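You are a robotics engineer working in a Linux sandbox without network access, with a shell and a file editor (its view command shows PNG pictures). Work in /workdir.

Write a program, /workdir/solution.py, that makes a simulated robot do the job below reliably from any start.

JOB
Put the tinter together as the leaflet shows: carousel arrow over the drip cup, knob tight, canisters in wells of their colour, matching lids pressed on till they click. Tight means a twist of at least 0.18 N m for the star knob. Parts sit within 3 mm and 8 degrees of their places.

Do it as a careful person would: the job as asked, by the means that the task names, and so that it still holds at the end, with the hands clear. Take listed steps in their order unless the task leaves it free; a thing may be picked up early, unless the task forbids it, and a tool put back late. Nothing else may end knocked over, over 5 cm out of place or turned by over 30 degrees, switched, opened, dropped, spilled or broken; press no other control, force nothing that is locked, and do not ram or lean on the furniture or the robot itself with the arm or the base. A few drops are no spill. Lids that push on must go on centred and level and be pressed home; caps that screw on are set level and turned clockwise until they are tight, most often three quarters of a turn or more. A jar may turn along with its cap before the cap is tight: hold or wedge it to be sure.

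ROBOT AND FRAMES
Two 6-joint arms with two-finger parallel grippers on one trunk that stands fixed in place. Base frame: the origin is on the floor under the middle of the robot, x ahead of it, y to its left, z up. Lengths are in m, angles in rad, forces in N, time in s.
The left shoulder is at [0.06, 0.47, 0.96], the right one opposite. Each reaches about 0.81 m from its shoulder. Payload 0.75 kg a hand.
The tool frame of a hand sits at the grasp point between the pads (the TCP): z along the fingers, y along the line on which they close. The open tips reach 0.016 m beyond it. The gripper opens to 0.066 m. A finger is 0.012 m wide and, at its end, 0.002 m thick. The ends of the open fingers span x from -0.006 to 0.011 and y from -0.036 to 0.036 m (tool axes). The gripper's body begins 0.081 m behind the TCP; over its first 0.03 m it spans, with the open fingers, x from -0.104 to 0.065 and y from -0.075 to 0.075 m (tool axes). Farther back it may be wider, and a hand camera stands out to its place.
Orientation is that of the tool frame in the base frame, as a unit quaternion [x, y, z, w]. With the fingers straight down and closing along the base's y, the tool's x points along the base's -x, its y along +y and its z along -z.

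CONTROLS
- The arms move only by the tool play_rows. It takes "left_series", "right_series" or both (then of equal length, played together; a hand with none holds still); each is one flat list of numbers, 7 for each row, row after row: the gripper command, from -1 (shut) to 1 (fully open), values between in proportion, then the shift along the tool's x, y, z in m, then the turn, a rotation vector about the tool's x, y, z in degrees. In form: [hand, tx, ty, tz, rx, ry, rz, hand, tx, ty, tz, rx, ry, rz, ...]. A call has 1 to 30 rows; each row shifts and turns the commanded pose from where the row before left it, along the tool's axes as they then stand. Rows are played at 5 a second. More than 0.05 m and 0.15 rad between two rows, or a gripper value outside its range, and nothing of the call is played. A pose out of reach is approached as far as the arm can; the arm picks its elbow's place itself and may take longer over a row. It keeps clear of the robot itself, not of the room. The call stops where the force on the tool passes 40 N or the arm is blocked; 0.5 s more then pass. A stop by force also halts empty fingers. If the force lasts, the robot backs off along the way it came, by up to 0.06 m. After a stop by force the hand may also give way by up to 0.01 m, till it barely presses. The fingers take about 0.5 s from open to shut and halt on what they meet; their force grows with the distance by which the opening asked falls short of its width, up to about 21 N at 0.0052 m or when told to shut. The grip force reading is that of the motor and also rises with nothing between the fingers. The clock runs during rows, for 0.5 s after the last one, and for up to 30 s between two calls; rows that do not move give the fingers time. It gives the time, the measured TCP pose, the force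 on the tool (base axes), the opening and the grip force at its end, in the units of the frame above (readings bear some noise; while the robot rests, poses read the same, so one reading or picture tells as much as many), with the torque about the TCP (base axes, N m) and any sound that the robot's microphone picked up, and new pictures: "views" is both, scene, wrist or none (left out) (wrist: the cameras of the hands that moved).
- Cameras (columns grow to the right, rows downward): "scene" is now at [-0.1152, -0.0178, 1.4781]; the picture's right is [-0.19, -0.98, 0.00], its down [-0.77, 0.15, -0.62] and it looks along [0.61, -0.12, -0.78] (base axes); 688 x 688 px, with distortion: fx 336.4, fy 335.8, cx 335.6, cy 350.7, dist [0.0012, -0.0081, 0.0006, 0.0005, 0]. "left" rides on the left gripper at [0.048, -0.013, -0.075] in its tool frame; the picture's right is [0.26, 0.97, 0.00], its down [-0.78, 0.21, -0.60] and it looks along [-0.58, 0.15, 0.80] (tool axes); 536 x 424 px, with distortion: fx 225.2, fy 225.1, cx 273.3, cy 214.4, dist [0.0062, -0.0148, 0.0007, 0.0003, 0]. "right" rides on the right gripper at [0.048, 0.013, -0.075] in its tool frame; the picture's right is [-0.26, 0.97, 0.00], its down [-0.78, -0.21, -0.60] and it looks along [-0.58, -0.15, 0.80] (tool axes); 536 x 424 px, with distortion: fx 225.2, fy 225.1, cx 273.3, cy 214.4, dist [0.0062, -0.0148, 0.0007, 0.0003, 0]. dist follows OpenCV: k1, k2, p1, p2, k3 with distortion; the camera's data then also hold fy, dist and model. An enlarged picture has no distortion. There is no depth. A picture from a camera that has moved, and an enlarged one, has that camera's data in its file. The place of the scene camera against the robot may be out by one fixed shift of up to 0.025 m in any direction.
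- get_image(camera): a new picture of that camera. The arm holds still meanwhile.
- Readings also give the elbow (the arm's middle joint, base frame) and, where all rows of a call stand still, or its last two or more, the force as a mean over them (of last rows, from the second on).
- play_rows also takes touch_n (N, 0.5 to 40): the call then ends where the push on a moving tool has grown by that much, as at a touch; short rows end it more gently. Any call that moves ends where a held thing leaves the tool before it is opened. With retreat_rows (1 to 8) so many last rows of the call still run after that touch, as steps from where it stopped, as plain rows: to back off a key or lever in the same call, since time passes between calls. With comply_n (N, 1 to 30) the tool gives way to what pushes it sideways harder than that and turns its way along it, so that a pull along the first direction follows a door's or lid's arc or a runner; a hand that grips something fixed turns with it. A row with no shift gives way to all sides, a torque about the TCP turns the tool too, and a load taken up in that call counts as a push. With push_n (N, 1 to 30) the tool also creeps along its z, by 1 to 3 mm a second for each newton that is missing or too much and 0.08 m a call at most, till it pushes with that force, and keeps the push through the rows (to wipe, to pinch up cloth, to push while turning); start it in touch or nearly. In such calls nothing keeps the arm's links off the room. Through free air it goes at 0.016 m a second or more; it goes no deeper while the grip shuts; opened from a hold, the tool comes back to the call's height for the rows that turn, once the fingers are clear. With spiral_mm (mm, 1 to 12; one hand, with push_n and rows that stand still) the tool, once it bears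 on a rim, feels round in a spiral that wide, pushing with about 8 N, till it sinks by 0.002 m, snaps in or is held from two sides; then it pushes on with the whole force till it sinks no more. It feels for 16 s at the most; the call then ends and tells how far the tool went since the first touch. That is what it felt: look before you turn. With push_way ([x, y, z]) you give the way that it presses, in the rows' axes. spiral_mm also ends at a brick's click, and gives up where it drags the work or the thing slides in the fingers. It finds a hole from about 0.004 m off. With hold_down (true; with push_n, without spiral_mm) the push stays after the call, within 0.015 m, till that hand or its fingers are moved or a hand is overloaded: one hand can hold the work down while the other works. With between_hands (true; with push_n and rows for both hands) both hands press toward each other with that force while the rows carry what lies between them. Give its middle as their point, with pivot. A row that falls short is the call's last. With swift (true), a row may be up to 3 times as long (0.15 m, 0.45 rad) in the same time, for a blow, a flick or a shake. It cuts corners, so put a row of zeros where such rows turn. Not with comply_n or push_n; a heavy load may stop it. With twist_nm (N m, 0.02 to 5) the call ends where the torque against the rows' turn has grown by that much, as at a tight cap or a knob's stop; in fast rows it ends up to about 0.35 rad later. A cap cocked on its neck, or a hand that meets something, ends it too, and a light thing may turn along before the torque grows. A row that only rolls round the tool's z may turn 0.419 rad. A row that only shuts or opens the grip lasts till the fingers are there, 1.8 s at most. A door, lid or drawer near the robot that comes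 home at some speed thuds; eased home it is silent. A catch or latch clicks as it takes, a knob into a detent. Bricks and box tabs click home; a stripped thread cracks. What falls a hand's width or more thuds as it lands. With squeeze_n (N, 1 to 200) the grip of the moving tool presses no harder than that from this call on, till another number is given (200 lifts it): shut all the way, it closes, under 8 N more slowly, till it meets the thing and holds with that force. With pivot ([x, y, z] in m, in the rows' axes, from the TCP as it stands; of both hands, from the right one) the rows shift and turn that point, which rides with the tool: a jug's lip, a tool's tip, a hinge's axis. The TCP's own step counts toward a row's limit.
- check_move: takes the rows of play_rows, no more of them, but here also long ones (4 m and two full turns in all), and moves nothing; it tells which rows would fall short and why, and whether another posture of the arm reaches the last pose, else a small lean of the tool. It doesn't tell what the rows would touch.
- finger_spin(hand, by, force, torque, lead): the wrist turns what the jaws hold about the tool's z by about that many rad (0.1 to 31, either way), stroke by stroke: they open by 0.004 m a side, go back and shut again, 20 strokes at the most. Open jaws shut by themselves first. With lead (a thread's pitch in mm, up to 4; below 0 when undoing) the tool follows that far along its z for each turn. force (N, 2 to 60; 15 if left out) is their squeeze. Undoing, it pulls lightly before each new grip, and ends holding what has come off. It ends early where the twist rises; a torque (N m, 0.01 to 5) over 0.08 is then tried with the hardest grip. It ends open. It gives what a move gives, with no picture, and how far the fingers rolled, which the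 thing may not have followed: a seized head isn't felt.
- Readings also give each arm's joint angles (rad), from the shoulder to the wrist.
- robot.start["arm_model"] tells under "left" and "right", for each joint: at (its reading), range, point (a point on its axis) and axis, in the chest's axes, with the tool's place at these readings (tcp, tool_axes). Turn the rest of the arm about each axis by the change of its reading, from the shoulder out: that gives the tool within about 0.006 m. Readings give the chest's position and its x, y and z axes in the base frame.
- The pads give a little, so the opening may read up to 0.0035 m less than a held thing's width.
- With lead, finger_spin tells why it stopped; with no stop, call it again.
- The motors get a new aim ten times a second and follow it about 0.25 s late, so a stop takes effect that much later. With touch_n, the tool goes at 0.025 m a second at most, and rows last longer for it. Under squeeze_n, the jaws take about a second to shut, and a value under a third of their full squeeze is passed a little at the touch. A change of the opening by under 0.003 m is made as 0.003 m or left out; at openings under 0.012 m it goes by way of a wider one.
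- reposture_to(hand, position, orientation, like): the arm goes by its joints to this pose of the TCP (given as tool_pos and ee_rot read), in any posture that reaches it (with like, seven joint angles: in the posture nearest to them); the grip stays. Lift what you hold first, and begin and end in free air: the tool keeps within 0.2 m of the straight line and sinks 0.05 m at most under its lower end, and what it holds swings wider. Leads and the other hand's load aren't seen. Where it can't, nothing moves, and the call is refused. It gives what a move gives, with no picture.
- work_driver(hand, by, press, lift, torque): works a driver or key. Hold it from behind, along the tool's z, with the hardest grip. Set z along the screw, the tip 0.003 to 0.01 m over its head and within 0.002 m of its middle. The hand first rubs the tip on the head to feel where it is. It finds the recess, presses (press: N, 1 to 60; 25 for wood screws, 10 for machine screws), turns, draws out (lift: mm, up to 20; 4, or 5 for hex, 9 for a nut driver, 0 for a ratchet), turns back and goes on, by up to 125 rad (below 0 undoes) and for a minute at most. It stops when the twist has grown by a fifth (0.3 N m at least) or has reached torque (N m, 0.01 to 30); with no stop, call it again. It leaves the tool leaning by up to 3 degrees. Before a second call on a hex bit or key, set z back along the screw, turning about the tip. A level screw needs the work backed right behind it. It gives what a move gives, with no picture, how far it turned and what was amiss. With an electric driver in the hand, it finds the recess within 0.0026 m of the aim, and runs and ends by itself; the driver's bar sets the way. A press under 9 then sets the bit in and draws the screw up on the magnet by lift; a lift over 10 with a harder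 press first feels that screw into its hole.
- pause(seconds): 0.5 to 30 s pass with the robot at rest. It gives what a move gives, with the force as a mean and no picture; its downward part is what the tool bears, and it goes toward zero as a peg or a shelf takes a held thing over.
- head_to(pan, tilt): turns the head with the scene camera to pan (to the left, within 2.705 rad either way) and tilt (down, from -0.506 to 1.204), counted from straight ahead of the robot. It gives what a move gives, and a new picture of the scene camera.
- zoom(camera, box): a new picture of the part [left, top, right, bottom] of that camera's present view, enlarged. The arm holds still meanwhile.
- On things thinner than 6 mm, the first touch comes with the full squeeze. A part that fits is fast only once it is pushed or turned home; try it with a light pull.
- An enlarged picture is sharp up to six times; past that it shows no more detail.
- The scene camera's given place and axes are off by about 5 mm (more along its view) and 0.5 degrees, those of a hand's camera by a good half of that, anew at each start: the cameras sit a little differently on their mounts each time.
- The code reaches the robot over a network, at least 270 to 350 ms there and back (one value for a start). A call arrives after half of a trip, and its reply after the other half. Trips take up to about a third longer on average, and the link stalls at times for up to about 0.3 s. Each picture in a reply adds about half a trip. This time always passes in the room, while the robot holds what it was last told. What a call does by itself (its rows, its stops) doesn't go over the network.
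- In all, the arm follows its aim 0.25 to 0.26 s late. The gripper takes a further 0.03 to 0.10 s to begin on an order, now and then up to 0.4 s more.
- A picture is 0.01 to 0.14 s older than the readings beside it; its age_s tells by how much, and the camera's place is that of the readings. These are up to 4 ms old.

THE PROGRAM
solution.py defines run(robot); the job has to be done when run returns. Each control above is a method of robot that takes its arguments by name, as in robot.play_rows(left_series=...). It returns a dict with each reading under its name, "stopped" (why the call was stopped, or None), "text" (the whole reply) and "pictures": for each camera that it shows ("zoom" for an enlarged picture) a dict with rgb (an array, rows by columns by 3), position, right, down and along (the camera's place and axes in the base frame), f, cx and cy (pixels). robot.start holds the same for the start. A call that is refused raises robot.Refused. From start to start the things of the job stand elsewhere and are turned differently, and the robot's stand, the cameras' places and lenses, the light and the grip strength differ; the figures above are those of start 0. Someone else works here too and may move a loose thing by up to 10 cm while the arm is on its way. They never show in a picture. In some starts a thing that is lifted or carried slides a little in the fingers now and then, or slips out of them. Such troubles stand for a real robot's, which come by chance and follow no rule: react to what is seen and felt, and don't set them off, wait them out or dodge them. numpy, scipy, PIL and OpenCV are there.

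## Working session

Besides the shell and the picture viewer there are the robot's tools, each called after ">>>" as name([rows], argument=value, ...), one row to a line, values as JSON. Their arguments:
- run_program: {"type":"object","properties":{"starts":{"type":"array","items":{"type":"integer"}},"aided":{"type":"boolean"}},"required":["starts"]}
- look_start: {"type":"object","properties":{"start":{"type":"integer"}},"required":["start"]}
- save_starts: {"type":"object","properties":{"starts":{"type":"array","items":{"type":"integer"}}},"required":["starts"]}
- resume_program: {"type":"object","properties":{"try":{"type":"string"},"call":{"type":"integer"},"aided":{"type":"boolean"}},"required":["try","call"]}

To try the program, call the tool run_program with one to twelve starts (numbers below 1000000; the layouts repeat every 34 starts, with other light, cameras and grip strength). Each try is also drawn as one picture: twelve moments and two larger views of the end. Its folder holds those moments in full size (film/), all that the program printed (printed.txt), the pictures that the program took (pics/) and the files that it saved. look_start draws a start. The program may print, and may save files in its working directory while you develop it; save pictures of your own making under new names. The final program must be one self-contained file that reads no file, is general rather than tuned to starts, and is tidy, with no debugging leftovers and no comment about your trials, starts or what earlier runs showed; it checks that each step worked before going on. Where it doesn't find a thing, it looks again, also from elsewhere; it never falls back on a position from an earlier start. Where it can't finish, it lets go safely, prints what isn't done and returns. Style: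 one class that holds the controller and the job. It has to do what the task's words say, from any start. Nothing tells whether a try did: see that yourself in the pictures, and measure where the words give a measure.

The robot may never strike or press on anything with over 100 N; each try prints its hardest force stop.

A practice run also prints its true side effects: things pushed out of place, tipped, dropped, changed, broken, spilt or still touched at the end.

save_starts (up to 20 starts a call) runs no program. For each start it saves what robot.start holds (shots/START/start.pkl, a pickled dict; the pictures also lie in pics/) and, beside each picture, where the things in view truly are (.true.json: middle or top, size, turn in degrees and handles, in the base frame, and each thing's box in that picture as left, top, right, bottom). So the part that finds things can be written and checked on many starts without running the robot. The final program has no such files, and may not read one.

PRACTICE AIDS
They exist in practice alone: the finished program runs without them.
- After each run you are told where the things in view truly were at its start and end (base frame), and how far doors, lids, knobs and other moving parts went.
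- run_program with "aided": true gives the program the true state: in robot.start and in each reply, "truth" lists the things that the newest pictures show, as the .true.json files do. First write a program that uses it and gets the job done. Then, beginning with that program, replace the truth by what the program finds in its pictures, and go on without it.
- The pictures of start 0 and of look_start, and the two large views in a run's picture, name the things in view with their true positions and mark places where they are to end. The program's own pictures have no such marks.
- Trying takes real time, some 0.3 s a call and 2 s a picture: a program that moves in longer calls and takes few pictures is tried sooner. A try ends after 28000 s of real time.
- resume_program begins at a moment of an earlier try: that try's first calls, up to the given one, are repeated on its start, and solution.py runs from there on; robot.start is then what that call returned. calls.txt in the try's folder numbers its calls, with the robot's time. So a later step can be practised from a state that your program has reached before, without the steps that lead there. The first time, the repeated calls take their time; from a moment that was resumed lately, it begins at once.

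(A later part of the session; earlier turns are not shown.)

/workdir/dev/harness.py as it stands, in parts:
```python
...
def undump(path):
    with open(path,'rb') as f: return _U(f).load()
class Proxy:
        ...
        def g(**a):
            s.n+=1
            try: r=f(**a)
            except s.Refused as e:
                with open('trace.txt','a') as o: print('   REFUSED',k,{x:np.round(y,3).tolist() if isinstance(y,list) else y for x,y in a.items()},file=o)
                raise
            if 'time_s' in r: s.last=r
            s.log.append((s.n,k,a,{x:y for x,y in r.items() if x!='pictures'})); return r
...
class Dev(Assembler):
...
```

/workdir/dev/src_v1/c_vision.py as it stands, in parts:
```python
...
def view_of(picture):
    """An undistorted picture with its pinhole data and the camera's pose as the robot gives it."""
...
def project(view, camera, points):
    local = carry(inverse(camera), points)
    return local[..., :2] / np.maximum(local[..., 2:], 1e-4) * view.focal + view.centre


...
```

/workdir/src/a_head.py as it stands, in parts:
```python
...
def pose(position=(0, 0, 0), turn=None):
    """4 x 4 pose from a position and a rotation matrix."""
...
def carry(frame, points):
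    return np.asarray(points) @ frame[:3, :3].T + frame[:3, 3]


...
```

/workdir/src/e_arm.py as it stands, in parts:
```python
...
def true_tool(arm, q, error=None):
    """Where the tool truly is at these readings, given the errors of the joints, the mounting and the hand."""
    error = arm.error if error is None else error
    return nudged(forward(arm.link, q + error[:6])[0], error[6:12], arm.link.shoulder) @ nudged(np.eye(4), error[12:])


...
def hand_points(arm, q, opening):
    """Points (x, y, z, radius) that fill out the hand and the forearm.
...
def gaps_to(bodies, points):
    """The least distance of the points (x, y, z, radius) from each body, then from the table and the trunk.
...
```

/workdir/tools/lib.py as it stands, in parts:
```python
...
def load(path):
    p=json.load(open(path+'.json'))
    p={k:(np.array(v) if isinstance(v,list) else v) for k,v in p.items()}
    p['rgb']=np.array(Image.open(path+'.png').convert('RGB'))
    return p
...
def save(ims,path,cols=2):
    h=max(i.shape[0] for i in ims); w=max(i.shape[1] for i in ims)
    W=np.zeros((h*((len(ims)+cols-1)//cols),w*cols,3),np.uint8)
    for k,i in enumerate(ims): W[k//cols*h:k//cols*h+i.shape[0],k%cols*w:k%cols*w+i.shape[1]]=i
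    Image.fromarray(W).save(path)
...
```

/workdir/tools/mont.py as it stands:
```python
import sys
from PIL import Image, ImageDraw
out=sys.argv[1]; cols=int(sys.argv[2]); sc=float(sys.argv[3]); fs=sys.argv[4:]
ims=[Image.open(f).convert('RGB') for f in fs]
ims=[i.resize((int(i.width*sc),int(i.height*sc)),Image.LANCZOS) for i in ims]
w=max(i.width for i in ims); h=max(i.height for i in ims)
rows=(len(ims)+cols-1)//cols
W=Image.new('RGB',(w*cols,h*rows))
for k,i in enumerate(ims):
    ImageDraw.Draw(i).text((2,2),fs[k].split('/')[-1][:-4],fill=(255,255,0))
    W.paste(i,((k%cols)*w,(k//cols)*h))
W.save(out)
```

View /tmp/m.jpg

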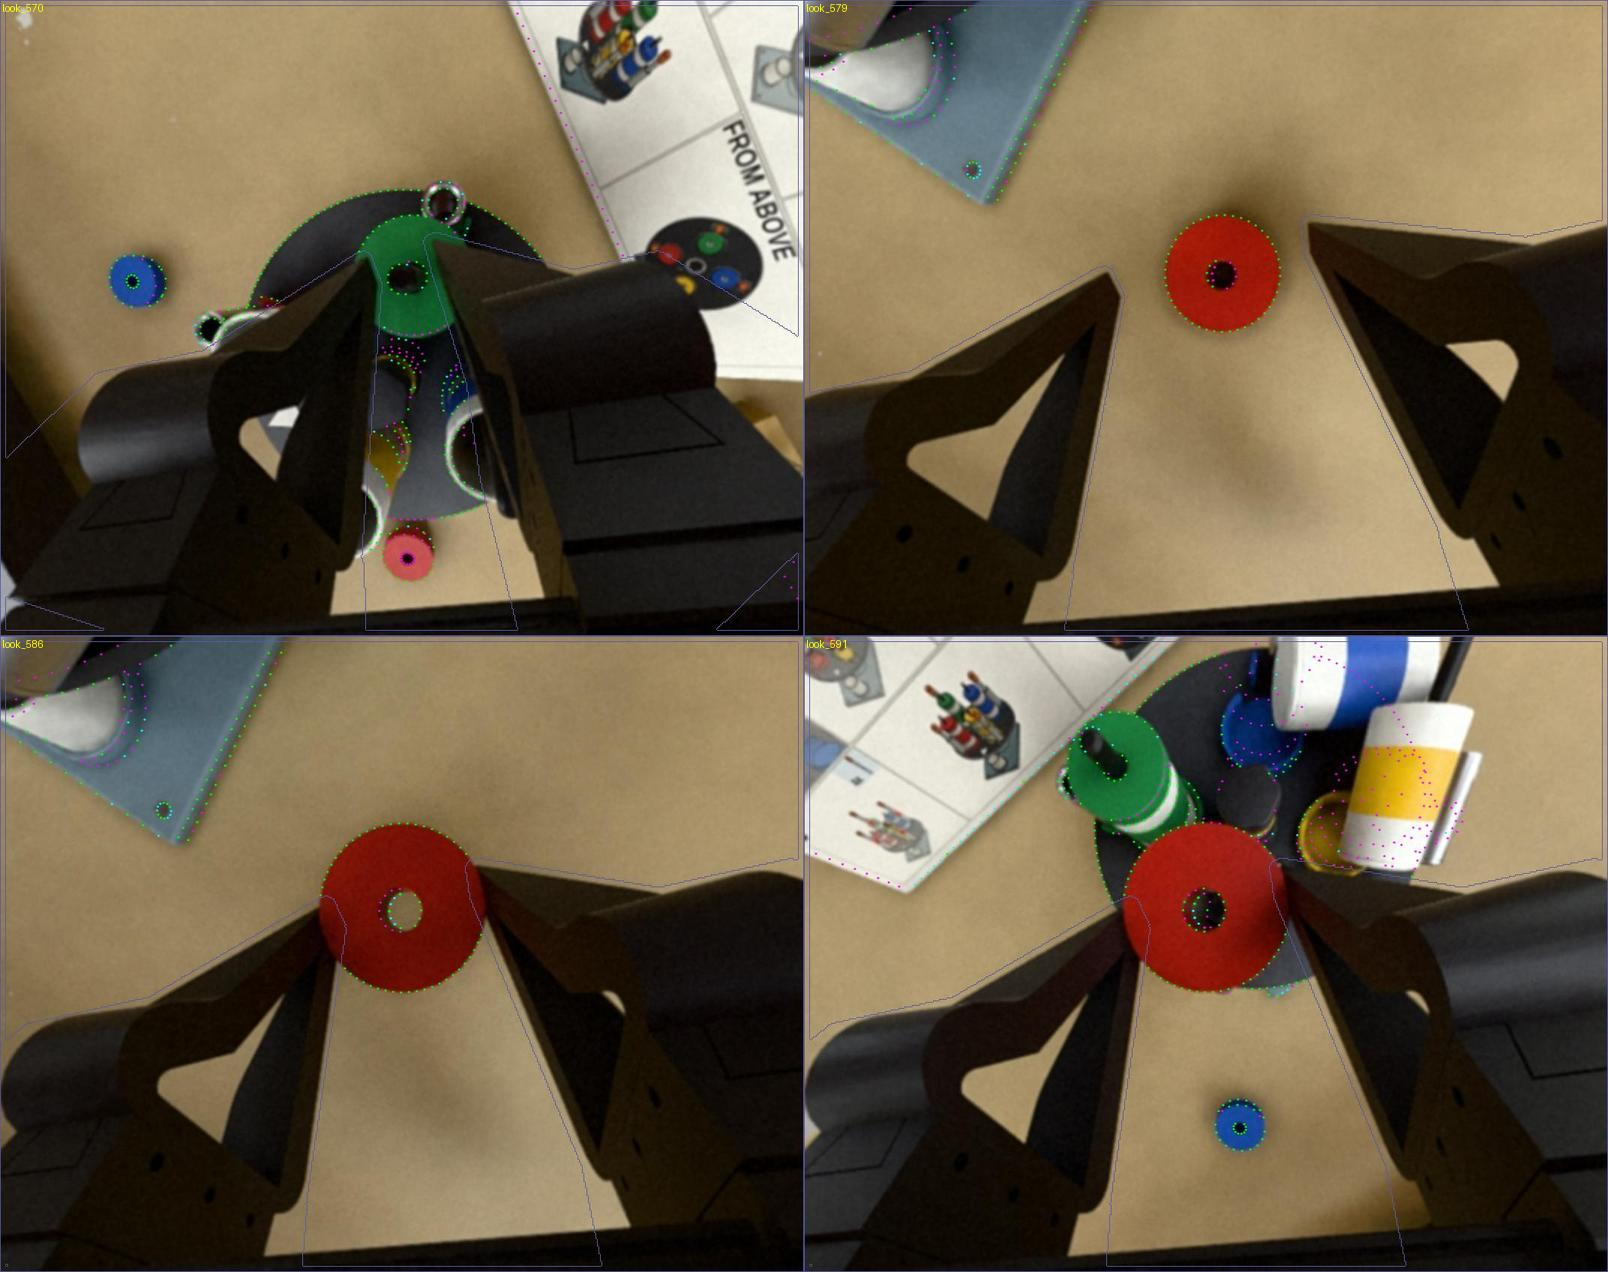

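```bash
cd /workdir; cat > /tmp/c1.py <<'E'
exec(open('/workdir/dev/harness.py').read())
step,st,start=undump('/workdir/runs/023_start114/state_574.pkl')
job=Dev.__new__(Dev); vars(job).update(st)
log,tr=pickle.load(open('/workdir/runs/023_start114/log.pkl','rb'))
L={n:(k,a,r) for n,k,a,r in log}
arm=job.arms[1]
def Q(n): return np.delete(L[n][2]['right_joint angles'],2)
print(L[576][1]); print(L[576][2]['text'])
a,b=Q(575),Q(576)
for s in np.linspace(0,1,21):
    q=a+(b-a)*s
    pts=hand_points(arm,q,0.02); g=gaps_to(job.things,pts)
    k=g.argmin()
    T=true_tool(arm,q)
    print('%.2f'%s,T[:3,3].round(3),'z',T[:3,2].round(2),'x',T[:3,0].round(2),'%.0f'%(g.min()*1e3),job.things[k].name if k<len(job.things) else k, job.things[k].pose[:3,3].round(3) if k<len(job.things) else '')
for t in job.things: print(t.name,t.pose[:3,3].round(3))
E
python /tmp/c1.py
```

```text
{'hand': 'right', 'position': [0.4619129636715023, -0.40926543769951734, 0.8550412510130034], 'like': [-0.04434430016161828, 0.19590183290719027, 0.0, 2.211358724147165, -2.140980371680458, -0.4856977387787777, -1.603611323297597], 'orientation': [0.8956016629723753, 0.33247766195523815, 0.2755765651520024, -0.10683549185976628]}
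time_s: 968.4
left_tool_pos: [0.3274, 0.4874, 1.0705]
left_ee_rot: [0.845, -0.407, 0.312, 0.154]
left_contact_force: [-0.1, -0.8, 0.0]
left_wrist_torque: [-0.03, -0.01, -0.03]
left_gripper_width: 0.0475
left_grasp_force: 0.0
left_joint angles: [-0.571, -0.447, 0.0, 2.133, 0.719, 1.422, 1.574]
left_elbow: [-0.004, 0.429, 1.2557]
right_tool_pos: [0.4594, -0.4064, 0.8454]
right_ee_rot: [0.899, 0.329, 0.266, -0.113]
right_contact_force: [2.9, 0.1, -1.5]
right_wrist_torque: [0.04, -0.03, -0.05]
right_gripper_width: 0.0207
right_grasp_force: 0.1
right_joint angles: [-0.038, 0.22, 0.0, 2.215, -2.124, -0.48, -1.611]
right_elbow: [0.1842, -0.475, 1.2401]
chest position: [-0.0, 0.0, 0.9599]
chest axes: [[1.0, 0.0, 0.0], [0.0, 1.0, 0.0], [0.0, 0.0, 1.0]]
head pan, tilt: [-0.211, 0.775]
0.00 [ 0.592 -0.186  1.   ] z [ 0.11  0.49 -0.87] x [0.2  0.84 0.5 ] 50 carousel [ 0.552 -0.221  0.81 ]
0.05 [ 0.612 -0.218  0.985] z [ 0.21  0.38 -0.9 ] x [0.03 0.92 0.39] 46 stirrer [ 0.594 -0.178  0.82 ]
0.10 [ 0.628 -0.251  0.973] z [ 0.3   0.27 -0.92] x [-0.14  0.96  0.24] 33 stirrer [ 0.594 -0.263  0.82 ]
0.15 [ 0.643 -0.284  0.966] z [ 0.38  0.16 -0.91] x [-0.3   0.95  0.04] 34 stirrer [ 0.594 -0.263  0.82 ]
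0.20 [ 0.655 -0.316  0.962] z [ 0.46  0.06 -0.89] x [-0.45  0.88 -0.18] 49 stirrer [ 0.594 -0.263  0.82 ]
0.25 [ 0.664 -0.345  0.961] z [ 0.52 -0.03 -0.85] x [-0.57  0.73 -0.38] 50 carousel [ 0.552 -0.221  0.81 ]
0.30 [ 0.672 -0.371  0.962] z [ 0.59 -0.11 -0.8 ] x [-0.66  0.51 -0.55] 50 carousel [ 0.552 -0.221  0.81 ]
0.35 [ 0.677 -0.393  0.964] z [ 0.64 -0.16 -0.75] x [-0.71  0.24 -0.66] 50 carousel [ 0.552 -0.221  0.81 ]
0.40 [ 0.681 -0.41   0.967] z [ 0.7  -0.19 -0.69] x [-0.71 -0.06 -0.7 ] 50 carousel [ 0.552 -0.221  0.81 ]
0.45 [ 0.682 -0.422  0.969] z [ 0.74 -0.2  -0.64] x [-0.66 -0.36 -0.66] 50 carousel [ 0.552 -0.221  0.81 ]
0.50 [ 0.681 -0.43   0.969] z [ 0.78 -0.18 -0.6 ] x [-0.56 -0.63 -0.54] 50 carousel [ 0.552 -0.221  0.81 ]
0.55 [ 0.677 -0.434  0.968] z [ 0.81 -0.15 -0.57] x [-0.41 -0.84 -0.36] 50 carousel [ 0.552 -0.221  0.81 ]
0.60 [ 0.67  -0.434  0.963] z [ 0.83 -0.1  -0.55] x [-0.21 -0.97 -0.14] 50 carousel [ 0.552 -0.221  0.81 ]
0.65 [ 0.659 -0.431  0.955] z [ 0.84 -0.04 -0.55] x [ 0.01 -1.    0.09] 50 carousel [ 0.552 -0.221  0.81 ]
0.70 [ 0.645 -0.427  0.944] z [ 0.82  0.03 -0.57] x [ 0.24 -0.92  0.3 ] 50 carousel [ 0.552 -0.221  0.81 ]
0.75 [ 0.626 -0.421  0.93 ] z [ 0.8  0.1 -0.6] x [ 0.45 -0.76  0.47] 50 carousel [ 0.552 -0.221  0.81 ]
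0.80 [ 0.602 -0.415  0.913] z [ 0.75  0.17 -0.64] x [ 0.62 -0.52  0.59] 49 yellow canister [ 0.51  -0.265  0.816]
0.85 [ 0.573 -0.41   0.896] z [ 0.68  0.24 -0.7 ] x [ 0.73 -0.23  0.64] 50 carousel [ 0.552 -0.221  0.81 ]
0.90 [ 0.539 -0.406  0.877] z [ 0.59  0.29 -0.75] x [0.77 0.08 0.63] 50 carousel [ 0.552 -0.221  0.81 ]
0.95 [ 0.501 -0.405  0.859] z [ 0.48  0.34 -0.81] x [0.72 0.37 0.58] 50 carousel [ 0.552 -0.221  0.81 ]
1.00 [ 0.459 -0.406  0.842] z [ 0.35  0.36 -0.86] x [0.59 0.63 0.51] 50 carousel [ 0.552 -0.221  0.81 ]
carousel [ 0.552 -0.221  0.81 ]
base [ 0.551 -0.221  0.74 ]
leaflet [ 0.738 -0.118  0.74 ]
green canister [ 0.595 -0.178  0.816]
red canister [ 0.509 -0.179  0.816]
blue canister [ 0.594 -0.264  0.816]
yellow canister [ 0.51  -0.265  0.816]
green lid [ 0.595 -0.177  0.884]
red lid [ 0.463 -0.4    0.74 ]
blue lid [ 0.341 -0.058  0.74 ]
yellow lid [ 0.548 -0.66   0.74 ]
cup [ 0.461 -0.222  0.748]
stirrer [ 0.509 -0.179  0.82 ]
stirrer [ 0.51  -0.265  0.82 ]
stirrer [ 0.594 -0.263  0.82 ]
stirrer [ 0.594 -0.178  0.82 ]
plunger [ 0.767 -0.451  0.746]
plunger [ 0.773 -0.501  0.746]
plunger [ 0.779 -0.55   0.746]
plunger [ 0.761 -0.401  0.746]
knob [ 0.552 -0.221  0.853]
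spacer [ 0.552 -0.221  0.844]
rack [ 0.767 -0.476  0.74 ]
```

```bash
cd /workdir; cat >> /tmp/c1.py <<'E'
print()
a,b=Q(587),Q(589)
things=[t for t in job.things if t.name!='red lid']
for s in np.linspace(0,1,21):
    q=a+(b-a)*s
    pts=hand_points(arm,q,0.046); g=gaps_to(things,pts)
    k=g.argmin()
    T=true_tool(arm,q)
    print('%.2f'%s,T[:3,3].round(3),'z',T[:3,2].round(2),'x',T[:3,0].round(2),'%.0f'%(g.min()*1e3),things[k].name if k<len(things) else k, things[k].pose[:3,3].round(3) if k<len(things) else '')
r=np.array(L[589][1]['right_series']).reshape(-1,7); print(r.round(3))
print(L[589][2]['text'][:300])
E
python /tmp/c1.py | tail -62; grep -h REFUSED runs/*/trace.txt | wc -l;  grep -c REFUSED runs/02*/trace.txt; sed -n 574,592p runs/023_start114/calls.txt; grep -i refus runs/*/calls.txt | head
```

```text
stirrer [ 0.509 -0.179  0.82 ]
stirrer [ 0.51  -0.265  0.82 ]
stirrer [ 0.594 -0.263  0.82 ]
stirrer [ 0.594 -0.178  0.82 ]
plunger [ 0.767 -0.451  0.746]
plunger [ 0.773 -0.501  0.746]
plunger [ 0.779 -0.55   0.746]
plunger [ 0.761 -0.401  0.746]
knob [ 0.552 -0.221  0.853]
spacer [ 0.552 -0.221  0.844]
rack [ 0.767 -0.476  0.74 ]

0.00 [ 0.461 -0.406  0.843] z [ 0.36  0.37 -0.86] x [0.59 0.62 0.51] 50 carousel [ 0.552 -0.221  0.81 ]
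0.05 [ 0.496 -0.4    0.859] z [ 0.47  0.33 -0.82] x [0.57 0.59 0.57] 47 carousel [ 0.552 -0.221  0.81 ]
0.10 [ 0.528 -0.393  0.877] z [ 0.57  0.3  -0.77] x [0.55 0.55 0.62] 50 carousel [ 0.552 -0.221  0.81 ]
0.15 [ 0.556 -0.386  0.896] z [ 0.65  0.26 -0.71] x [0.53 0.52 0.67] 50 carousel [ 0.552 -0.221  0.81 ]
0.20 [ 0.58  -0.38   0.916] z [ 0.72  0.21 -0.66] x [0.51 0.47 0.72] 37 stirrer [ 0.51  -0.265  0.82 ]
0.25 [ 0.6   -0.373  0.936] z [ 0.78  0.16 -0.6 ] x [0.5  0.43 0.76] 35 stirrer [ 0.51  -0.265  0.82 ]
0.30 [ 0.616 -0.366  0.955] z [ 0.83  0.1  -0.55] x [0.48 0.38 0.79] 35 stirrer [ 0.51  -0.265  0.82 ]
0.35 [ 0.628 -0.359  0.973] z [ 0.86  0.05 -0.51] x [0.47 0.32 0.82] 34 stirrer [ 0.51  -0.265  0.82 ]
0.40 [ 0.637 -0.352  0.99 ] z [ 0.88 -0.01 -0.48] x [0.46 0.27 0.85] 44 stirrer [ 0.51  -0.265  0.82 ]
0.45 [ 0.642 -0.345  1.004] z [ 0.89 -0.06 -0.46] x [0.46 0.21 0.86] 50 carousel [ 0.552 -0.221  0.81 ]
0.50 [ 0.644 -0.336  1.016] z [ 0.89 -0.11 -0.45] x [0.46 0.15 0.87] 41 stirrer [ 0.51  -0.265  0.82 ]
0.55 [ 0.642 -0.326  1.026] z [ 0.88 -0.16 -0.45] x [0.47 0.08 0.88] 38 stirrer [ 0.51  -0.265  0.82 ]
0.60 [ 0.638 -0.315  1.033] z [ 0.86 -0.2  -0.47] x [0.49 0.02 0.87] 49 stirrer [ 0.51  -0.265  0.82 ]
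0.65 [ 0.631 -0.303  1.038] z [ 0.83 -0.23 -0.5 ] x [ 0.51 -0.05  0.86] 50 carousel [ 0.552 -0.221  0.81 ]
0.70 [ 0.62  -0.289  1.042] z [ 0.8  -0.26 -0.54] x [ 0.53 -0.11  0.84] 50 carousel [ 0.552 -0.221  0.81 ]
0.75 [ 0.608 -0.273  1.044] z [ 0.76 -0.27 -0.59] x [ 0.57 -0.17  0.81] 50 carousel [ 0.552 -0.221  0.81 ]
0.80 [ 0.592 -0.256  1.044] z [ 0.72 -0.27 -0.64] x [ 0.6  -0.22  0.77] 50 carousel [ 0.552 -0.221  0.81 ]
0.85 [ 0.573 -0.237  1.044] z [ 0.66 -0.27 -0.7 ] x [ 0.65 -0.26  0.71] 50 carousel [ 0.552 -0.221  0.81 ]
0.90 [ 0.552 -0.217  1.044] z [ 0.6  -0.25 -0.76] x [ 0.7  -0.3   0.65] 50 carousel [ 0.552 -0.221  0.81 ]
0.95 [ 0.529 -0.196  1.045] z [ 0.53 -0.23 -0.81] x [ 0.75 -0.32  0.58] 50 carousel [ 0.552 -0.221  0.81 ]
1.00 [ 0.502 -0.175  1.046] z [ 0.46 -0.2  -0.86] x [ 0.8  -0.34  0.5 ] 50 carousel [ 0.552 -0.221  0.81 ]
[[-1.     0.029  0.014  0.011 -4.861  3.303  0.616]
 [-1.     0.032  0.016  0.003 -5.365  3.563  1.26 ]
 [-1.     0.03   0.012  0.003 -5.059  3.275  1.707]
 [-1.     0.029  0.009  0.003 -4.743  2.914  2.137]
 [-1.     0.027  0.006  0.003 -4.417  2.482  2.533]
 [-1.     0.024  0.003  0.002 -4.081  1.985  2.882]
 [-1.     0.021 -0.     0.    -3.738  1.429  3.17 ]
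 [-1.     0.018 -0.003 -0.001 -3.388  0.824  3.386]
 [-1.     0.014 -0.005 -0.003 -3.034  0.182  3.519]
 [-1.     0.011 -0.008 -0.005 -2.68  -0.486  3.562]
 [-1.     0.007 -0.009 -0.007 -2.328 -1.166  3.509]
 [-1.     0.003 -0.011 -0.01  -1.984 -1.843  3.357]
 [-1.    -0.002 -0.012 -0.012 -1.651 -2.504  3.106]
 [-1.    -0.006 -0.012 -0.014 -1.337 -3.134  2.758]
 [-1.    -0.01  -0.013 -0.016 -1.045 -3.721  2.319]
 [-1.    -0.014 -0.012 -0.017 -0.783 -4.252  1.795]
 [-1.    -0.018 -0.012 -0.018 -0.557 -4.717  1.197]
 [-1.    -0.022 -0.011 -0.019 -0.372 -5.107  0.536]
 [-1.    -0.025 -0.01  -0.019 -0.234 -5.417 -0.174]
 [-1.    -0.028 -0.009 -0.019 -0.147 -5.643 -0.918]]
time_s: 988.4
left_tool_pos: [0.3274, 0.4874, 1.0705]
left_ee_rot: [0.845, -0.407, 0.312, 0.154]
left_contact_force: [0.2, -0.3, 0.3]
left_wrist_torque: [0.0, 0.0, 0.0]
left_gripper_width: 0.0475
left_grasp_force: 0.0
left_joint angles: [-0.571, -0.447, 0.0, 2.133, 0.719, 1.422, 1.574]
left_elbow: [
7
runs/020_start102/trace.txt:1
runs/020_start104/trace.txt:1
runs/021_start104/trace.txt:0
runs/021_start114/trace.txt:0
runs/021_start115/trace.txt:0
runs/021_start116/trace.txt:0
runs/022_start104/trace.txt:0
runs/022_start114/trace.txt:0
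runs/023_start102/trace.txt:1
runs/023_start114/trace.txt:1
runs/023_start115/trace.txt:1
runs/023_start116/trace.txt:0
574 961.6 s play_rows
575 964.3 s reposture_to
576 968.4 s reposture_to
577 969.8 s reposture_to
578 971.0 s play_rows
579 971.5 s get_image
580 973.2 s play_rows
581 973.7 s get_image
582 975.7 s play_rows
583 977.4 s play_rows
584 977.9 s get_image
585 980.2 s play_rows
586 980.8 s get_image
587 983.0 s reposture_to
588 988.4 s play_rows
589 989.7 s reposture_to
590 990.1 s get_image
591 992.3 s play_rows
592 992.7 s get_image
```

```bash
cd /workdir; grep -B3 -A1 REFUSED runs/*/trace.txt | cut -c1-260; ls runs/023_start114/pics | head -8; ls runs/023_start114/pics | wc -l
```

```text
runs/018_start102/trace.txt-17 t30     look [-0.5 -0.4 0.0 -0.3 0.9 -1.7] held 116 0.99 [0.5 -0.6 -0.3 -0.0 -2.7 0.2] 
runs/018_start102/trace.txt-19 t32     look [-0.2 0.2 0.2 -0.1 -0.7 -0.1] held 116 0.92 [0.0 -0.1 -0.1 -0.3 -2.0 0.1] 
runs/018_start102/trace.txt-19 t32   travel 0 0.08
runs/018_start102/trace.txt:   REFUSED reposture_to {'hand': 'left', 'position': [0.449, -0.111, 0.897], 'like': [1.035, 0.91, 0.0, 0.837, 2.844, -0.699, 0.495], 'orientation': [0.876, -0.32, 0.332, 0.141]}
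runs/018_start102/trace.txt-20 t32 refused [2.4 2.2 25.0 21.3 4.3 5.2] [10.3 9.2 8.6 28.5 -7.0 5.0]
--
runs/018_start105/trace.txt-294 t569     look [-0.1 -0.4 -0.0 -0.2 0.4 -1.3] held 129 0.51 [0.3 0.1 0.6 1.7 0.8 21.6] [('base', 33, 0.42)]
runs/018_start105/trace.txt-296 t572     look [-0.1 0.2 0.3 0.6 -0.7 0.5] held 130 0.52 [-0.2 0.2 0.1 2.1 2.8 3.6] 
runs/018_start105/trace.txt-296 t572   travel 0.08 0.04
runs/018_start105/trace.txt:   REFUSED reposture_to {'hand': 'right', 'position': [0.578, 0.032, 0.966], 'like': [0.694, 0.929, 0.0, 0.634, 0.398, 0.778, 2.533], 'orientation': [0.764, 0.487, 0.374, -0.199]}
runs/018_start105/trace.txt-298 t575 refused [10.6 3.7 17.5 20.3 -10.3 18.9] [7.0 9.4 6.5 4.0 7.8 25.3]
--
runs/020_start102/trace.txt-17 t31     look [-0.2 -0.2 0.0 0.8 -0.8 0.5] held 121 0.97 [-0.0 -0.1 0.5 1.0 -0.1 -0.0] 
runs/020_start102/trace.txt-19 t34     look [-0.0 0.2 0.3 -1.2 -1.3 1.5] held 119 0.94 [0.0 -0.0 -0.1 1.3 -0.8 -0.0] 
runs/020_start102/trace.txt-19 t34   travel 0 0.08
runs/020_start102/trace.txt:   REFUSED reposture_to {'hand': 'left', 'position': [0.449, -0.111, 0.896], 'like': [1.034, 0.909, 0.0, 0.845, 2.846, -0.686, 0.495], 'orientation': [0.875, -0.32, 0.333, 0.144]}
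runs/020_start102/trace.txt-20 t34 refused [2.4 2.2 25.0 21.4 4.4 5.3] [10.3 9.2 8.6 28.4 -6.9 5.0]
--
runs/020_start104/trace.txt-26 t47     look [-0.3 0.0 0.1 0.0 -0.6 -0.6] held 132 0.97 [0.2 -0.3 -0.1 -0.5 -3.3 0.3] 
runs/020_start104/trace.txt-28 t49     look [0.0 -0.4 -0.2 1.3 -0.4 -0.2] held 131 0.92 [-0.0 0.0 0.1 0.9 -1.4 0.0] 
runs/020_start104/trace.txt-28 t49   travel 0 0.08
runs/020_start104/trace.txt:   REFUSED reposture_to {'hand': 'left', 'position': [0.437, -0.114, 0.902], 'like': [1.05, 0.878, 0.0, 0.884, -0.296, 0.672, -2.684], 'orientation': [0.865, -0.344, 0.336, 0.143]}
runs/020_start104/trace.txt-29 t49 refused [-0.5 3.1 23.2 -14.0 -4.5 -23.5] [10.4 8.9 9.0 -2.9 6.7 -26.8]
--
runs/023_start102/trace.txt-17 t33     look [-0.3 -0.0 -0.1 0.8 -0.7 1.3] held 118 0.99 [0.2 -0.3 -0.1 -1.8 -3.4 0.3] 
runs/023_start102/trace.txt-19 t35     look [-0.1 -0.0 0.3 -0.3 -0.9 -0.4] held 118 0.95 [0.0 -0.0 -0.0 -0.6 -1.7 0.1] 
runs/023_start102/trace.txt-19 t35   travel 0 0.08
runs/023_start102/trace.txt:   REFUSED reposture_to {'hand': 'left', 'position': [0.449, -0.111, 0.895], 'like': [1.032, 0.917, 0.0, 0.827, 2.865, -0.704, 0.484], 'orientation': [0.878, -0.318, 0.327, 0.145]}
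runs/023_start102/trace.txt-20 t35 refused [2.4 2.3 24.9 20.6 4.3 5.9] [10.3 9.3 8.5 28.6 -7.1 4.9]
--
runs/023_start114/trace.txt-584 t977     look [-0.1 -0.0 -0.0 -0.1 -0.1 0.2] held 75 0.75 [1.0 1.1 0.3 0.5 -0.6 0.0] 
runs/023_start114/trace.txt-586 t980     look [-0.0 0.4 0.0 -0.3 -1.1 0.1] held 74 0.80 [0.0 0.0 -0.0 1.4 -0.7 0.0] 
runs/023_start114/trace.txt-586 t980   travel 0.04 0.08
runs/023_start114/trace.txt:   REFUSED reposture_to {'hand': 'right', 'position': [0.488, -0.17, 1.049], 'like': [0.752, 0.423, 0.0, 1.076, -0.381, 1.43, -1.948], 'orientation': [0.954, -0.208, 0.215, 0.02]}
runs/023_start114/trace.txt-588 t983 refused [-0.4 2.2 22.1 -21.1 -4.8 -16.3] [7.5 4.3 11.0 -3.8 14.3 -19.4]
--
runs/023_start115/trace.txt-369 t656     look [0.1 -0.0 0.1 -0.5 -0.1 -0.5] held 125 0.84 [-0.2 -0.6 0.2 2.4 0.2 -5.0] [('base', 97, 0.08)]
runs/023_start115/trace.txt-371 t658     look [-0.3 0.1 -0.1 -0.4 0.3 -0.3] held 124 0.85 [-0.0 0.0 0.0 0.7 0.3 0.1] [('base', 92, 0.2)]
runs/023_start115/trace.txt-371 t658   travel 0.08 0.08
runs/023_start115/trace.txt:   REFUSED reposture_to {'hand': 'right', 'position': [0.498, -0.058, 1.026], 'like': [0.615, 0.655, 0.0, 0.807, 0.448, 1.326, 2.052], 'orientation': [0.643, 0.713, 0.219, -0.175]}
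runs/023_start115/trace.txt-373 t661 refused [9.8 8.4 7.6 -1.9 20.0 -3.7] [6.2 6.9 8.1 4.4 13.3 20.5]
000_left.json
000_left.png
000_right.json
000_right.png
000_scene.json
000_scene.png
003_zoom.json
003_zoom.png
870
```

View /workdir/runs/023_start114/film/06_946s.png

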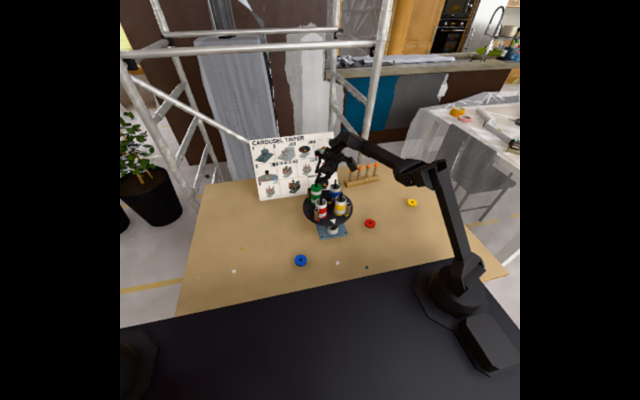

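```bash
cd /workdir; cp solution.py dev/solution_dev.py; cat > solution.py <<'E'
exec(open('/workdir/dev/harness.py').read())
def run(robot):
    log,tr=pickle.load(open('/workdir/runs/023_start114/log.pkl','rb'))
    L={n:(k,a,r) for n,k,a,r in log}
    def show(tag):
        r=robot.zoom(camera='scene',box=[290,240,470,420])
        Image.fromarray(r['pictures']['zoom']['rgb']).save('z_%s.jpg'%tag)
        print(tag,[(t['name'][:8],np.round(t['centre'],3).tolist()) for t in r['truth'] if 'canister' in t['name'] and ('blue' in t['name'] or 'yellow' in t['name'])])
    show('574')
    for n in range(575,588):
        k,a,r=L[n]
        if k!='get_image': getattr(robot,k)(**a)
        if n in (576,587): show(str(n))
    try: robot.reposture_to(**{'hand': 'right', 'position': [0.488, -0.17, 1.049], 'like': [0.752, 0.423, 0.0, 1.076, -0.381, 1.43, -1.948], 'orientation': [0.954, -0.208, 0.215, 0.02]}); print('not refused')
    except robot.Refused as e:
        print('REFUSED',e)
        rows=np.array(L[589][1]['right_series']).reshape(-1,7)
        for i in range(0,14,2):
            r=robot.play_rows(right_series=rows[i:i+2].ravel().tolist())
            print(r['right_tool_pos'],r['right_joint angles']); show('r%02d'%(i+2))
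E
```

```text
(no output)
```

>>> resume_program(try="023_start114", call=574, aided=true)

```text
start 114: the program ran to its end; ended at 994 s after 27 calls; force stops 0; side effects: ct lid red is still touched; picture: runs/024_start114/film.png
truly, at the start (base frame, m): drip cup middle [0.419, 0.243, 0.756], turned -103.0 degrees; tinter carousel middle [0.55, 0.025, 0.757], turned -107.0 degrees; brass spacer middle [0.506, 0.254, 0.744], turned -102.0 degrees; red tint canister middle [0.429, -0.505, 0.777], turned -1.0 degrees; tint stirrer middle [0.62, -0.31, 0.794], turned 30.0 degrees; pump plunger middle [0.748, -0.391, 0.799], turned -84.0 degrees; yellow tint canister middle [0.33, -0.32, 0.777], turned -32.0 degrees; tint stirrer middle [0.635, -0.436, 0.794], turned 1.0 degrees; pump plunger middle [0.753, -0.441, 0.799], turned -84.0 degrees; blue tint canister middle [0.439, -0.61, 0.777], turned 21.0 degrees; tint stirrer middle [0.661, -0.498, 0.794], turned -10.0 degrees; pump plunger middle [0.759, -0.49, 0.799], turned -84.0 degrees; green tint canister middle [0.359, -0.44, 0.777], turned 0.0 degrees; tint stirrer middle [0.606, -0.596, 0.794], turned -31.0 degrees; pump plunger middle [0.764, -0.54, 0.799], turned -84.0 degrees; star knob middle [0.574, 0.244, 0.754], turned -75.0 degrees
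truly, at the end (base frame, m): drip cup middle [0.449, -0.21, 0.764], turned -148.0 degrees; tinter carousel middle [0.54, -0.21, 0.827], turned -89.0 degrees; brass spacer middle [0.54, -0.21, 0.848], turned -164.0 degrees; red tint canister middle [0.49, -0.159, 0.853], turned 136.0 degrees; tint stirrer middle [0.583, -0.165, 0.874], turned 43.0 degrees; pump plunger middle [0.748, -0.391, 0.799], turned -84.0 degrees; yellow tint canister middle [0.49, -0.261, 0.853], turned -134.0 degrees; tint stirrer middle [0.499, -0.252, 0.874], turned 18.0 degrees; pump plunger middle [0.753, -0.441, 0.799], turned -84.0 degrees; blue tint canister middle [0.591, -0.26, 0.853], turned -44.0 degrees; tint stirrer middle [0.583, -0.252, 0.874], turned 17.0 degrees; pump plunger middle [0.759, -0.49, 0.799], turned -84.0 degrees; green tint canister middle [0.591, -0.157, 0.853], turned 46.0 degrees; tint stirrer middle [0.499, -0.167, 0.874], turned 15.0 degrees; pump plunger middle [0.764, -0.54, 0.799], turned -84.0 degrees; star knob middle [0.54, -0.21, 0.867], turned 150.0 degrees
574 [('yellow t', [0.49, -0.261, 0.853]), ('blue tin', [0.591, -0.26, 0.853])]
576 [('yellow t', [0.49, -0.261, 0.853]), ('blue tin', [0.591, -0.26, 0.853])]
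587 [('yellow t', [0.49, -0.261, 0.853]), ('blue tin', [0.591, -0.26, 0.853])]
REFUSED it found no way there; nothing moved
[0.5249, -0.4011, 0.8788] [0.033, 0.243, 0.0, 2.101, -1.937, -0.291, -1.665]
r02 [('yellow t', [0.49, -0.261, 0.853]), ('blue tin', [0.591, -0.26, 0.853])]
[0.5745, -0.3918, 0.9165] [0.112, 0.264, 0.0, 1.988, -1.812, -0.106, -1.649]
r04 [('yellow t', [0.49, -0.261, 0.853]), ('blue tin', [0.591, -0.26, 0.853])]
[0.6088, -0.3804, 0.9528] [0.194, 0.286, 0.0, 1.878, -1.616, 0.087, -1.709]
r06 [('yellow t', [0.49, -0.261, 0.853]), ('blue tin', [0.591, -0.26, 0.853])]
[0.6283, -0.368, 0.9841] [0.272, 0.307, 0.0, 1.765, -1.415, 0.281, -1.766]
r08 [('yellow t', [0.49, -0.261, 0.853]), ('blue tin', [0.591, -0.26, 0.853])]
[0.6339, -0.3513, 1.0073] [0.351, 0.328, 0.0, 1.655, -1.248, 0.469, -1.791]
r10 [('yellow t', [0.49, -0.261, 0.853]), ('blue tin', [0.591, -0.26, 0.853])]
[0.6266, -0.328, 1.0222] [0.431, 0.349, 0.0, 1.541, -1.072, 0.665, -1.824]
r12 [('yellow t', [0.49, -0.261, 0.853]), ('blue tin', [0.591, -0.26, 0.853])]
[0.608, -0.2974, 1.029] [0.513, 0.368, 0.0, 1.435, -0.909, 0.853, -1.847]
r14 [('yellow t', [0.49, -0.261, 0.853]), ('blue tin', [0.591, -0.26, 0.853])]
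```

```bash
cd /workdir; python tools/mont.py /tmp/m.jpg 3 0.75 runs/024_start114/z_{587,r02,r04,r06,r08,r10}.jpg
python - <<'E'
s=open('/workdir/solution.py').read()
s=s.replace("range(0,14,2)","[0]").replace("rows[i:i+2]","rows")
s=s.replace("    show('574')\n","")
open('/workdir/solution.py','w').write(s)
E
```

```text
(no output)
```

View /tmp/m.jpg

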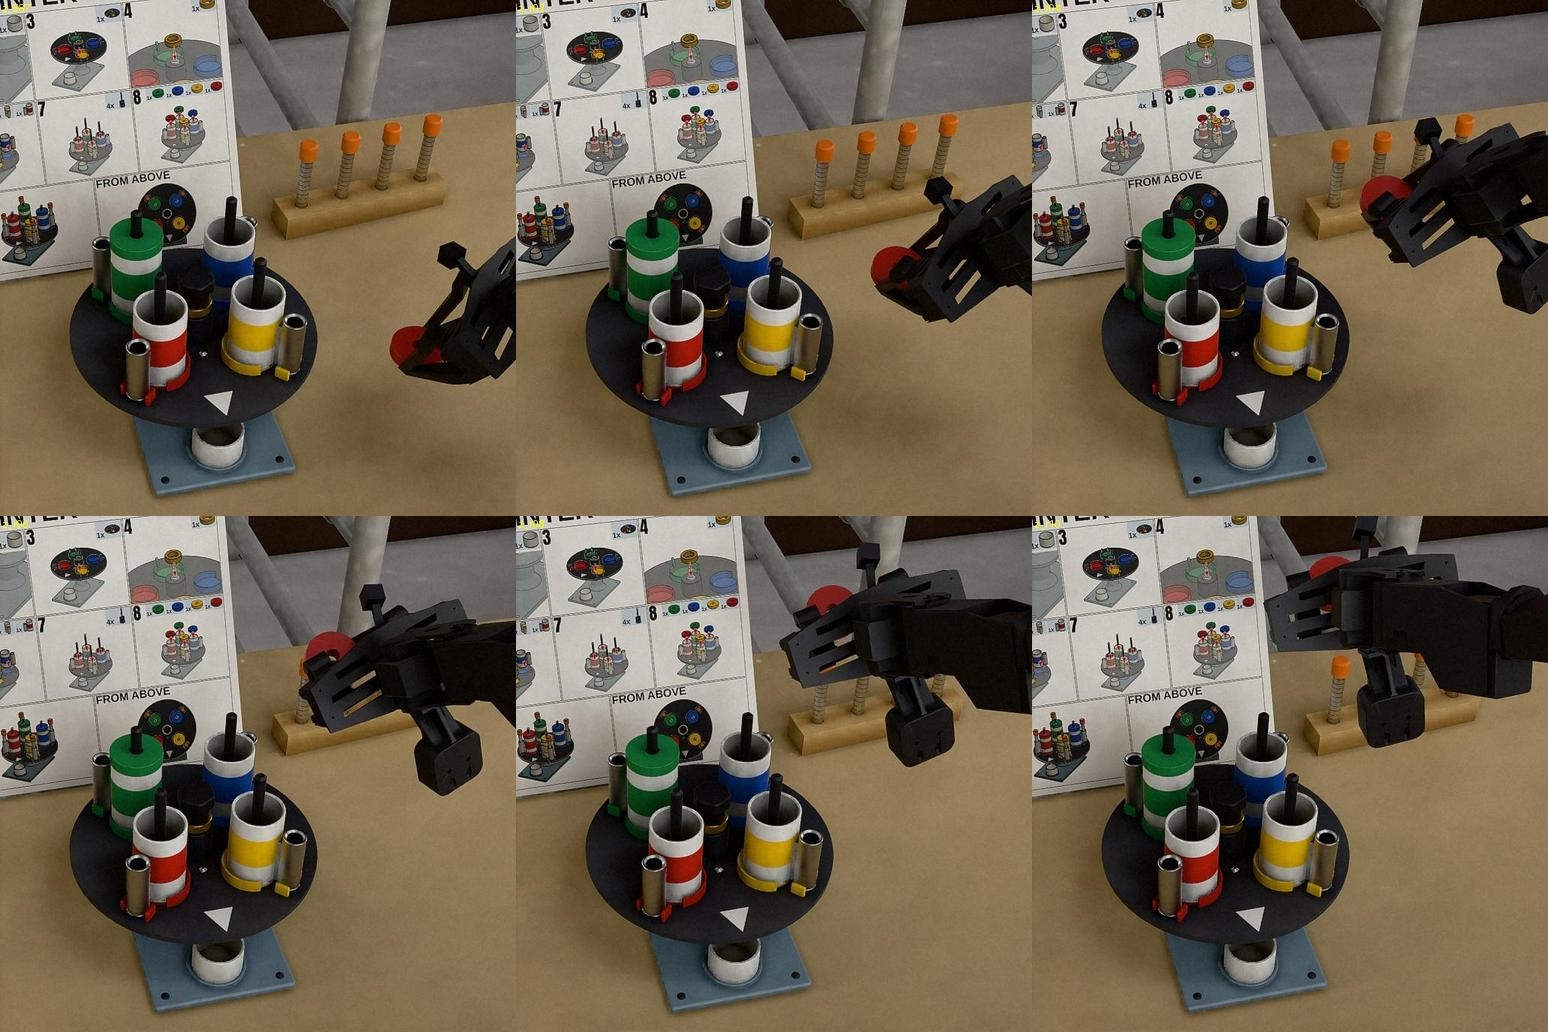

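>>> resume_program(try="023_start114", call=574, aided=true)

```text
start 114: the program ran to its end; ended at 986 s after 14 calls; force stops 0; side effects: ct lid red is still touched; picture: runs/025_start114/film.png
truly, at the start (base frame, m): drip cup middle [0.419, 0.243, 0.756], turned -103.0 degrees; tinter carousel middle [0.55, 0.025, 0.757], turned -107.0 degrees; brass spacer middle [0.506, 0.254, 0.744], turned -102.0 degrees; red tint canister middle [0.429, -0.505, 0.777], turned -1.0 degrees; tint stirrer middle [0.62, -0.31, 0.794], turned 30.0 degrees; pump plunger middle [0.748, -0.391, 0.799], turned -84.0 degrees; yellow tint canister middle [0.33, -0.32, 0.777], turned -32.0 degrees; tint stirrer middle [0.635, -0.436, 0.794], turned 1.0 degrees; pump plunger middle [0.753, -0.441, 0.799], turned -84.0 degrees; blue tint canister middle [0.439, -0.61, 0.777], turned 21.0 degrees; tint stirrer middle [0.661, -0.498, 0.794], turned -10.0 degrees; pump plunger middle [0.759, -0.49, 0.799], turned -84.0 degrees; green tint canister middle [0.359, -0.44, 0.777], turned 0.0 degrees; tint stirrer middle [0.606, -0.596, 0.794], turned -31.0 degrees; pump plunger middle [0.764, -0.54, 0.799], turned -84.0 degrees; star knob middle [0.574, 0.244, 0.754], turned -75.0 degrees
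truly, at the end (base frame, m): drip cup middle [0.449, -0.21, 0.764], turned -148.0 degrees; tinter carousel middle [0.54, -0.21, 0.827], turned -89.0 degrees; brass spacer middle [0.54, -0.21, 0.848], turned -164.0 degrees; red tint canister middle [0.49, -0.159, 0.853], turned 136.0 degrees; tint stirrer middle [0.583, -0.165, 0.874], turned 43.0 degrees; pump plunger middle [0.748, -0.391, 0.799], turned -84.0 degrees; yellow tint canister middle [0.49, -0.261, 0.853], turned -134.0 degrees; tint stirrer middle [0.499, -0.252, 0.874], turned 18.0 degrees; pump plunger middle [0.753, -0.441, 0.799], turned -84.0 degrees; blue tint canister middle [0.591, -0.26, 0.853], turned -44.0 degrees; tint stirrer middle [0.583, -0.252, 0.874], turned 17.0 degrees; pump plunger middle [0.759, -0.49, 0.799], turned -84.0 degrees; green tint canister middle [0.591, -0.157, 0.853], turned 46.0 degrees; tint stirrer middle [0.499, -0.167, 0.874], turned 15.0 degrees; pump plunger middle [0.764, -0.54, 0.799], turned -84.0 degrees; star knob middle [0.54, -0.21, 0.867], turned 150.0 degrees
576 [('yellow t', [0.49, -0.261, 0.853]), ('blue tin', [0.591, -0.26, 0.853])]
587 [('yellow t', [0.49, -0.261, 0.853]), ('blue tin', [0.591, -0.26, 0.853])]
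REFUSED it found no way there; nothing moved
[0.4875, -0.1728, 1.0377] [0.75, 0.429, 0.0, 1.105, -0.387, 1.422, -1.943]
r02 [('yellow t', [0.49, -0.261, 0.853]), ('blue tin', [0.591, -0.26, 0.853])]
```

```bash
cd /workdir; ls runs/024_start114/pics | grep zoom.png; cat > /tmp/c2.py <<'E'
exec(open('/workdir/dev/harness.py').read())
step,st,start=undump('/workdir/runs/023_start114/state_574.pkl')
job=Dev.__new__(Dev); vars(job).update(st); arm=job.arms[1]
Qs=[[0.033, 0.243, 2.101, -1.937, -0.291, -1.665],[0.112, 0.264,  1.988, -1.812, -0.106, -1.649],[0.194, 0.286,  1.878, -1.616, 0.087, -1.709],[0.272, 0.307,  1.765, -1.415, 0.281, -1.766],[0.351, 0.328,  1.655, -1.248, 0.469, -1.791],[0.431, 0.349,  1.541, -1.072, 0.665, -1.824],[0.513, 0.368,  1.435, -0.909, 0.853, -1.847]]
fs=sorted(glob.glob('/workdir/runs/024_start114/pics/*zoom.png'))[-7:]
ims=[]
for f,q in list(zip(fs,Qs))[1:]:
    v=view_of(load(f[:-4])); cam=job.scene_error@v.given
    im=np.clip(255*(v.rgb/255)**.5,0,255).astype(np.uint8).copy()
    T=true_tool(arm,np.array(q))
    for sides in ([(-35, 35), (-85, 85), (-130, -68)], [(-104, -30), (-30, 30), (-140, -81)], [(30, 65), (-40, 40), (-115, -75)]):
        c=np.array(list(product(*sides)),float)*MM
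        p=project(v,cam,carry(T,c))
        for i,j in combinations(range(8),2):
            if bin(i^j).count('1')==1: cv2.line(im,tuple(p[i].astype(int)),tuple(p[j].astype(int)),(0,255,0),1)
    ims.append(im[:520,168:])
save(ims,'/tmp/m.jpg',3)
E
python /tmp/c2.py
```

```text
630_zoom.png
633_zoom.png
641_zoom.png
644_zoom.png
646_zoom.png
648_zoom.png
650_zoom.png
652_zoom.png
654_zoom.png
656_zoom.png
```

View /tmp/m.jpg

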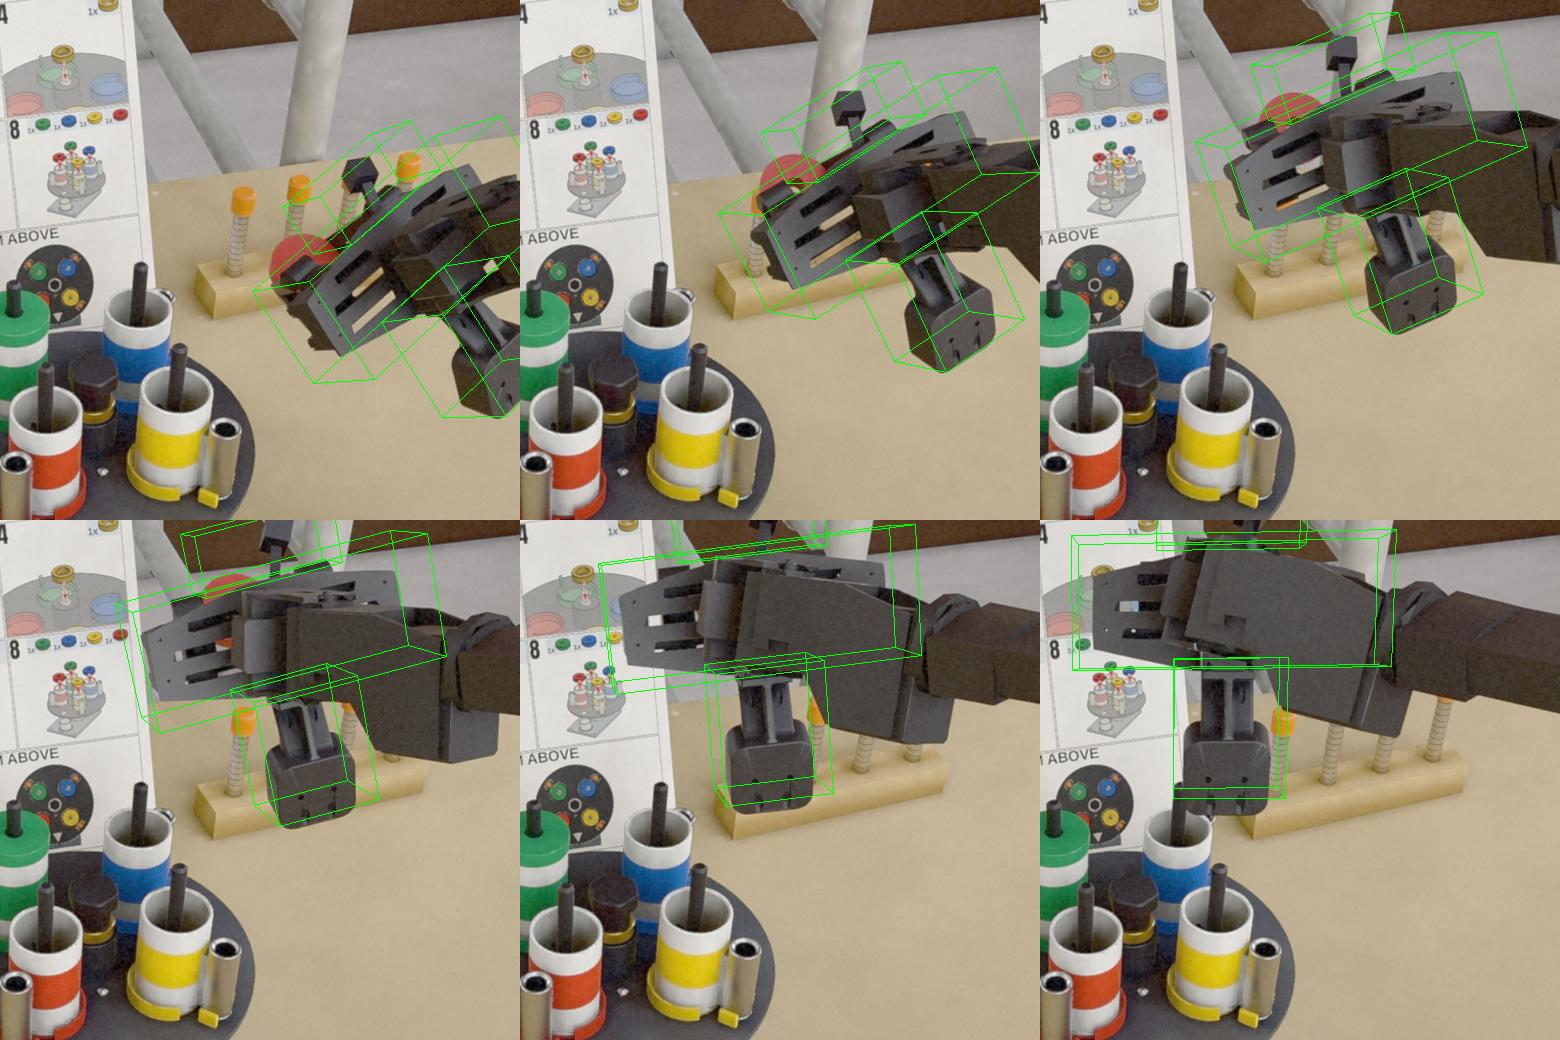

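```bash
cd /workdir; sed -n 574,600p runs/025_start114/calls.txt; cp dev/solution_dev.py solution.py; echo '{"until":14,"try":"023_start114","call":574}' > dev/cfg.json
```

```text
574 961.6 s play_rows
575 962.9 s reposture_to
576 967.3 s reposture_to
577 967.7 s zoom
578 969.3 s reposture_to
579 970.6 s play_rows
580 972.0 s play_rows
581 973.7 s play_rows
582 975.5 s play_rows
583 977.5 s play_rows
584 978.9 s reposture_to
585 979.2 s zoom
586 984.8 s play_rows
587 985.2 s zoom
```

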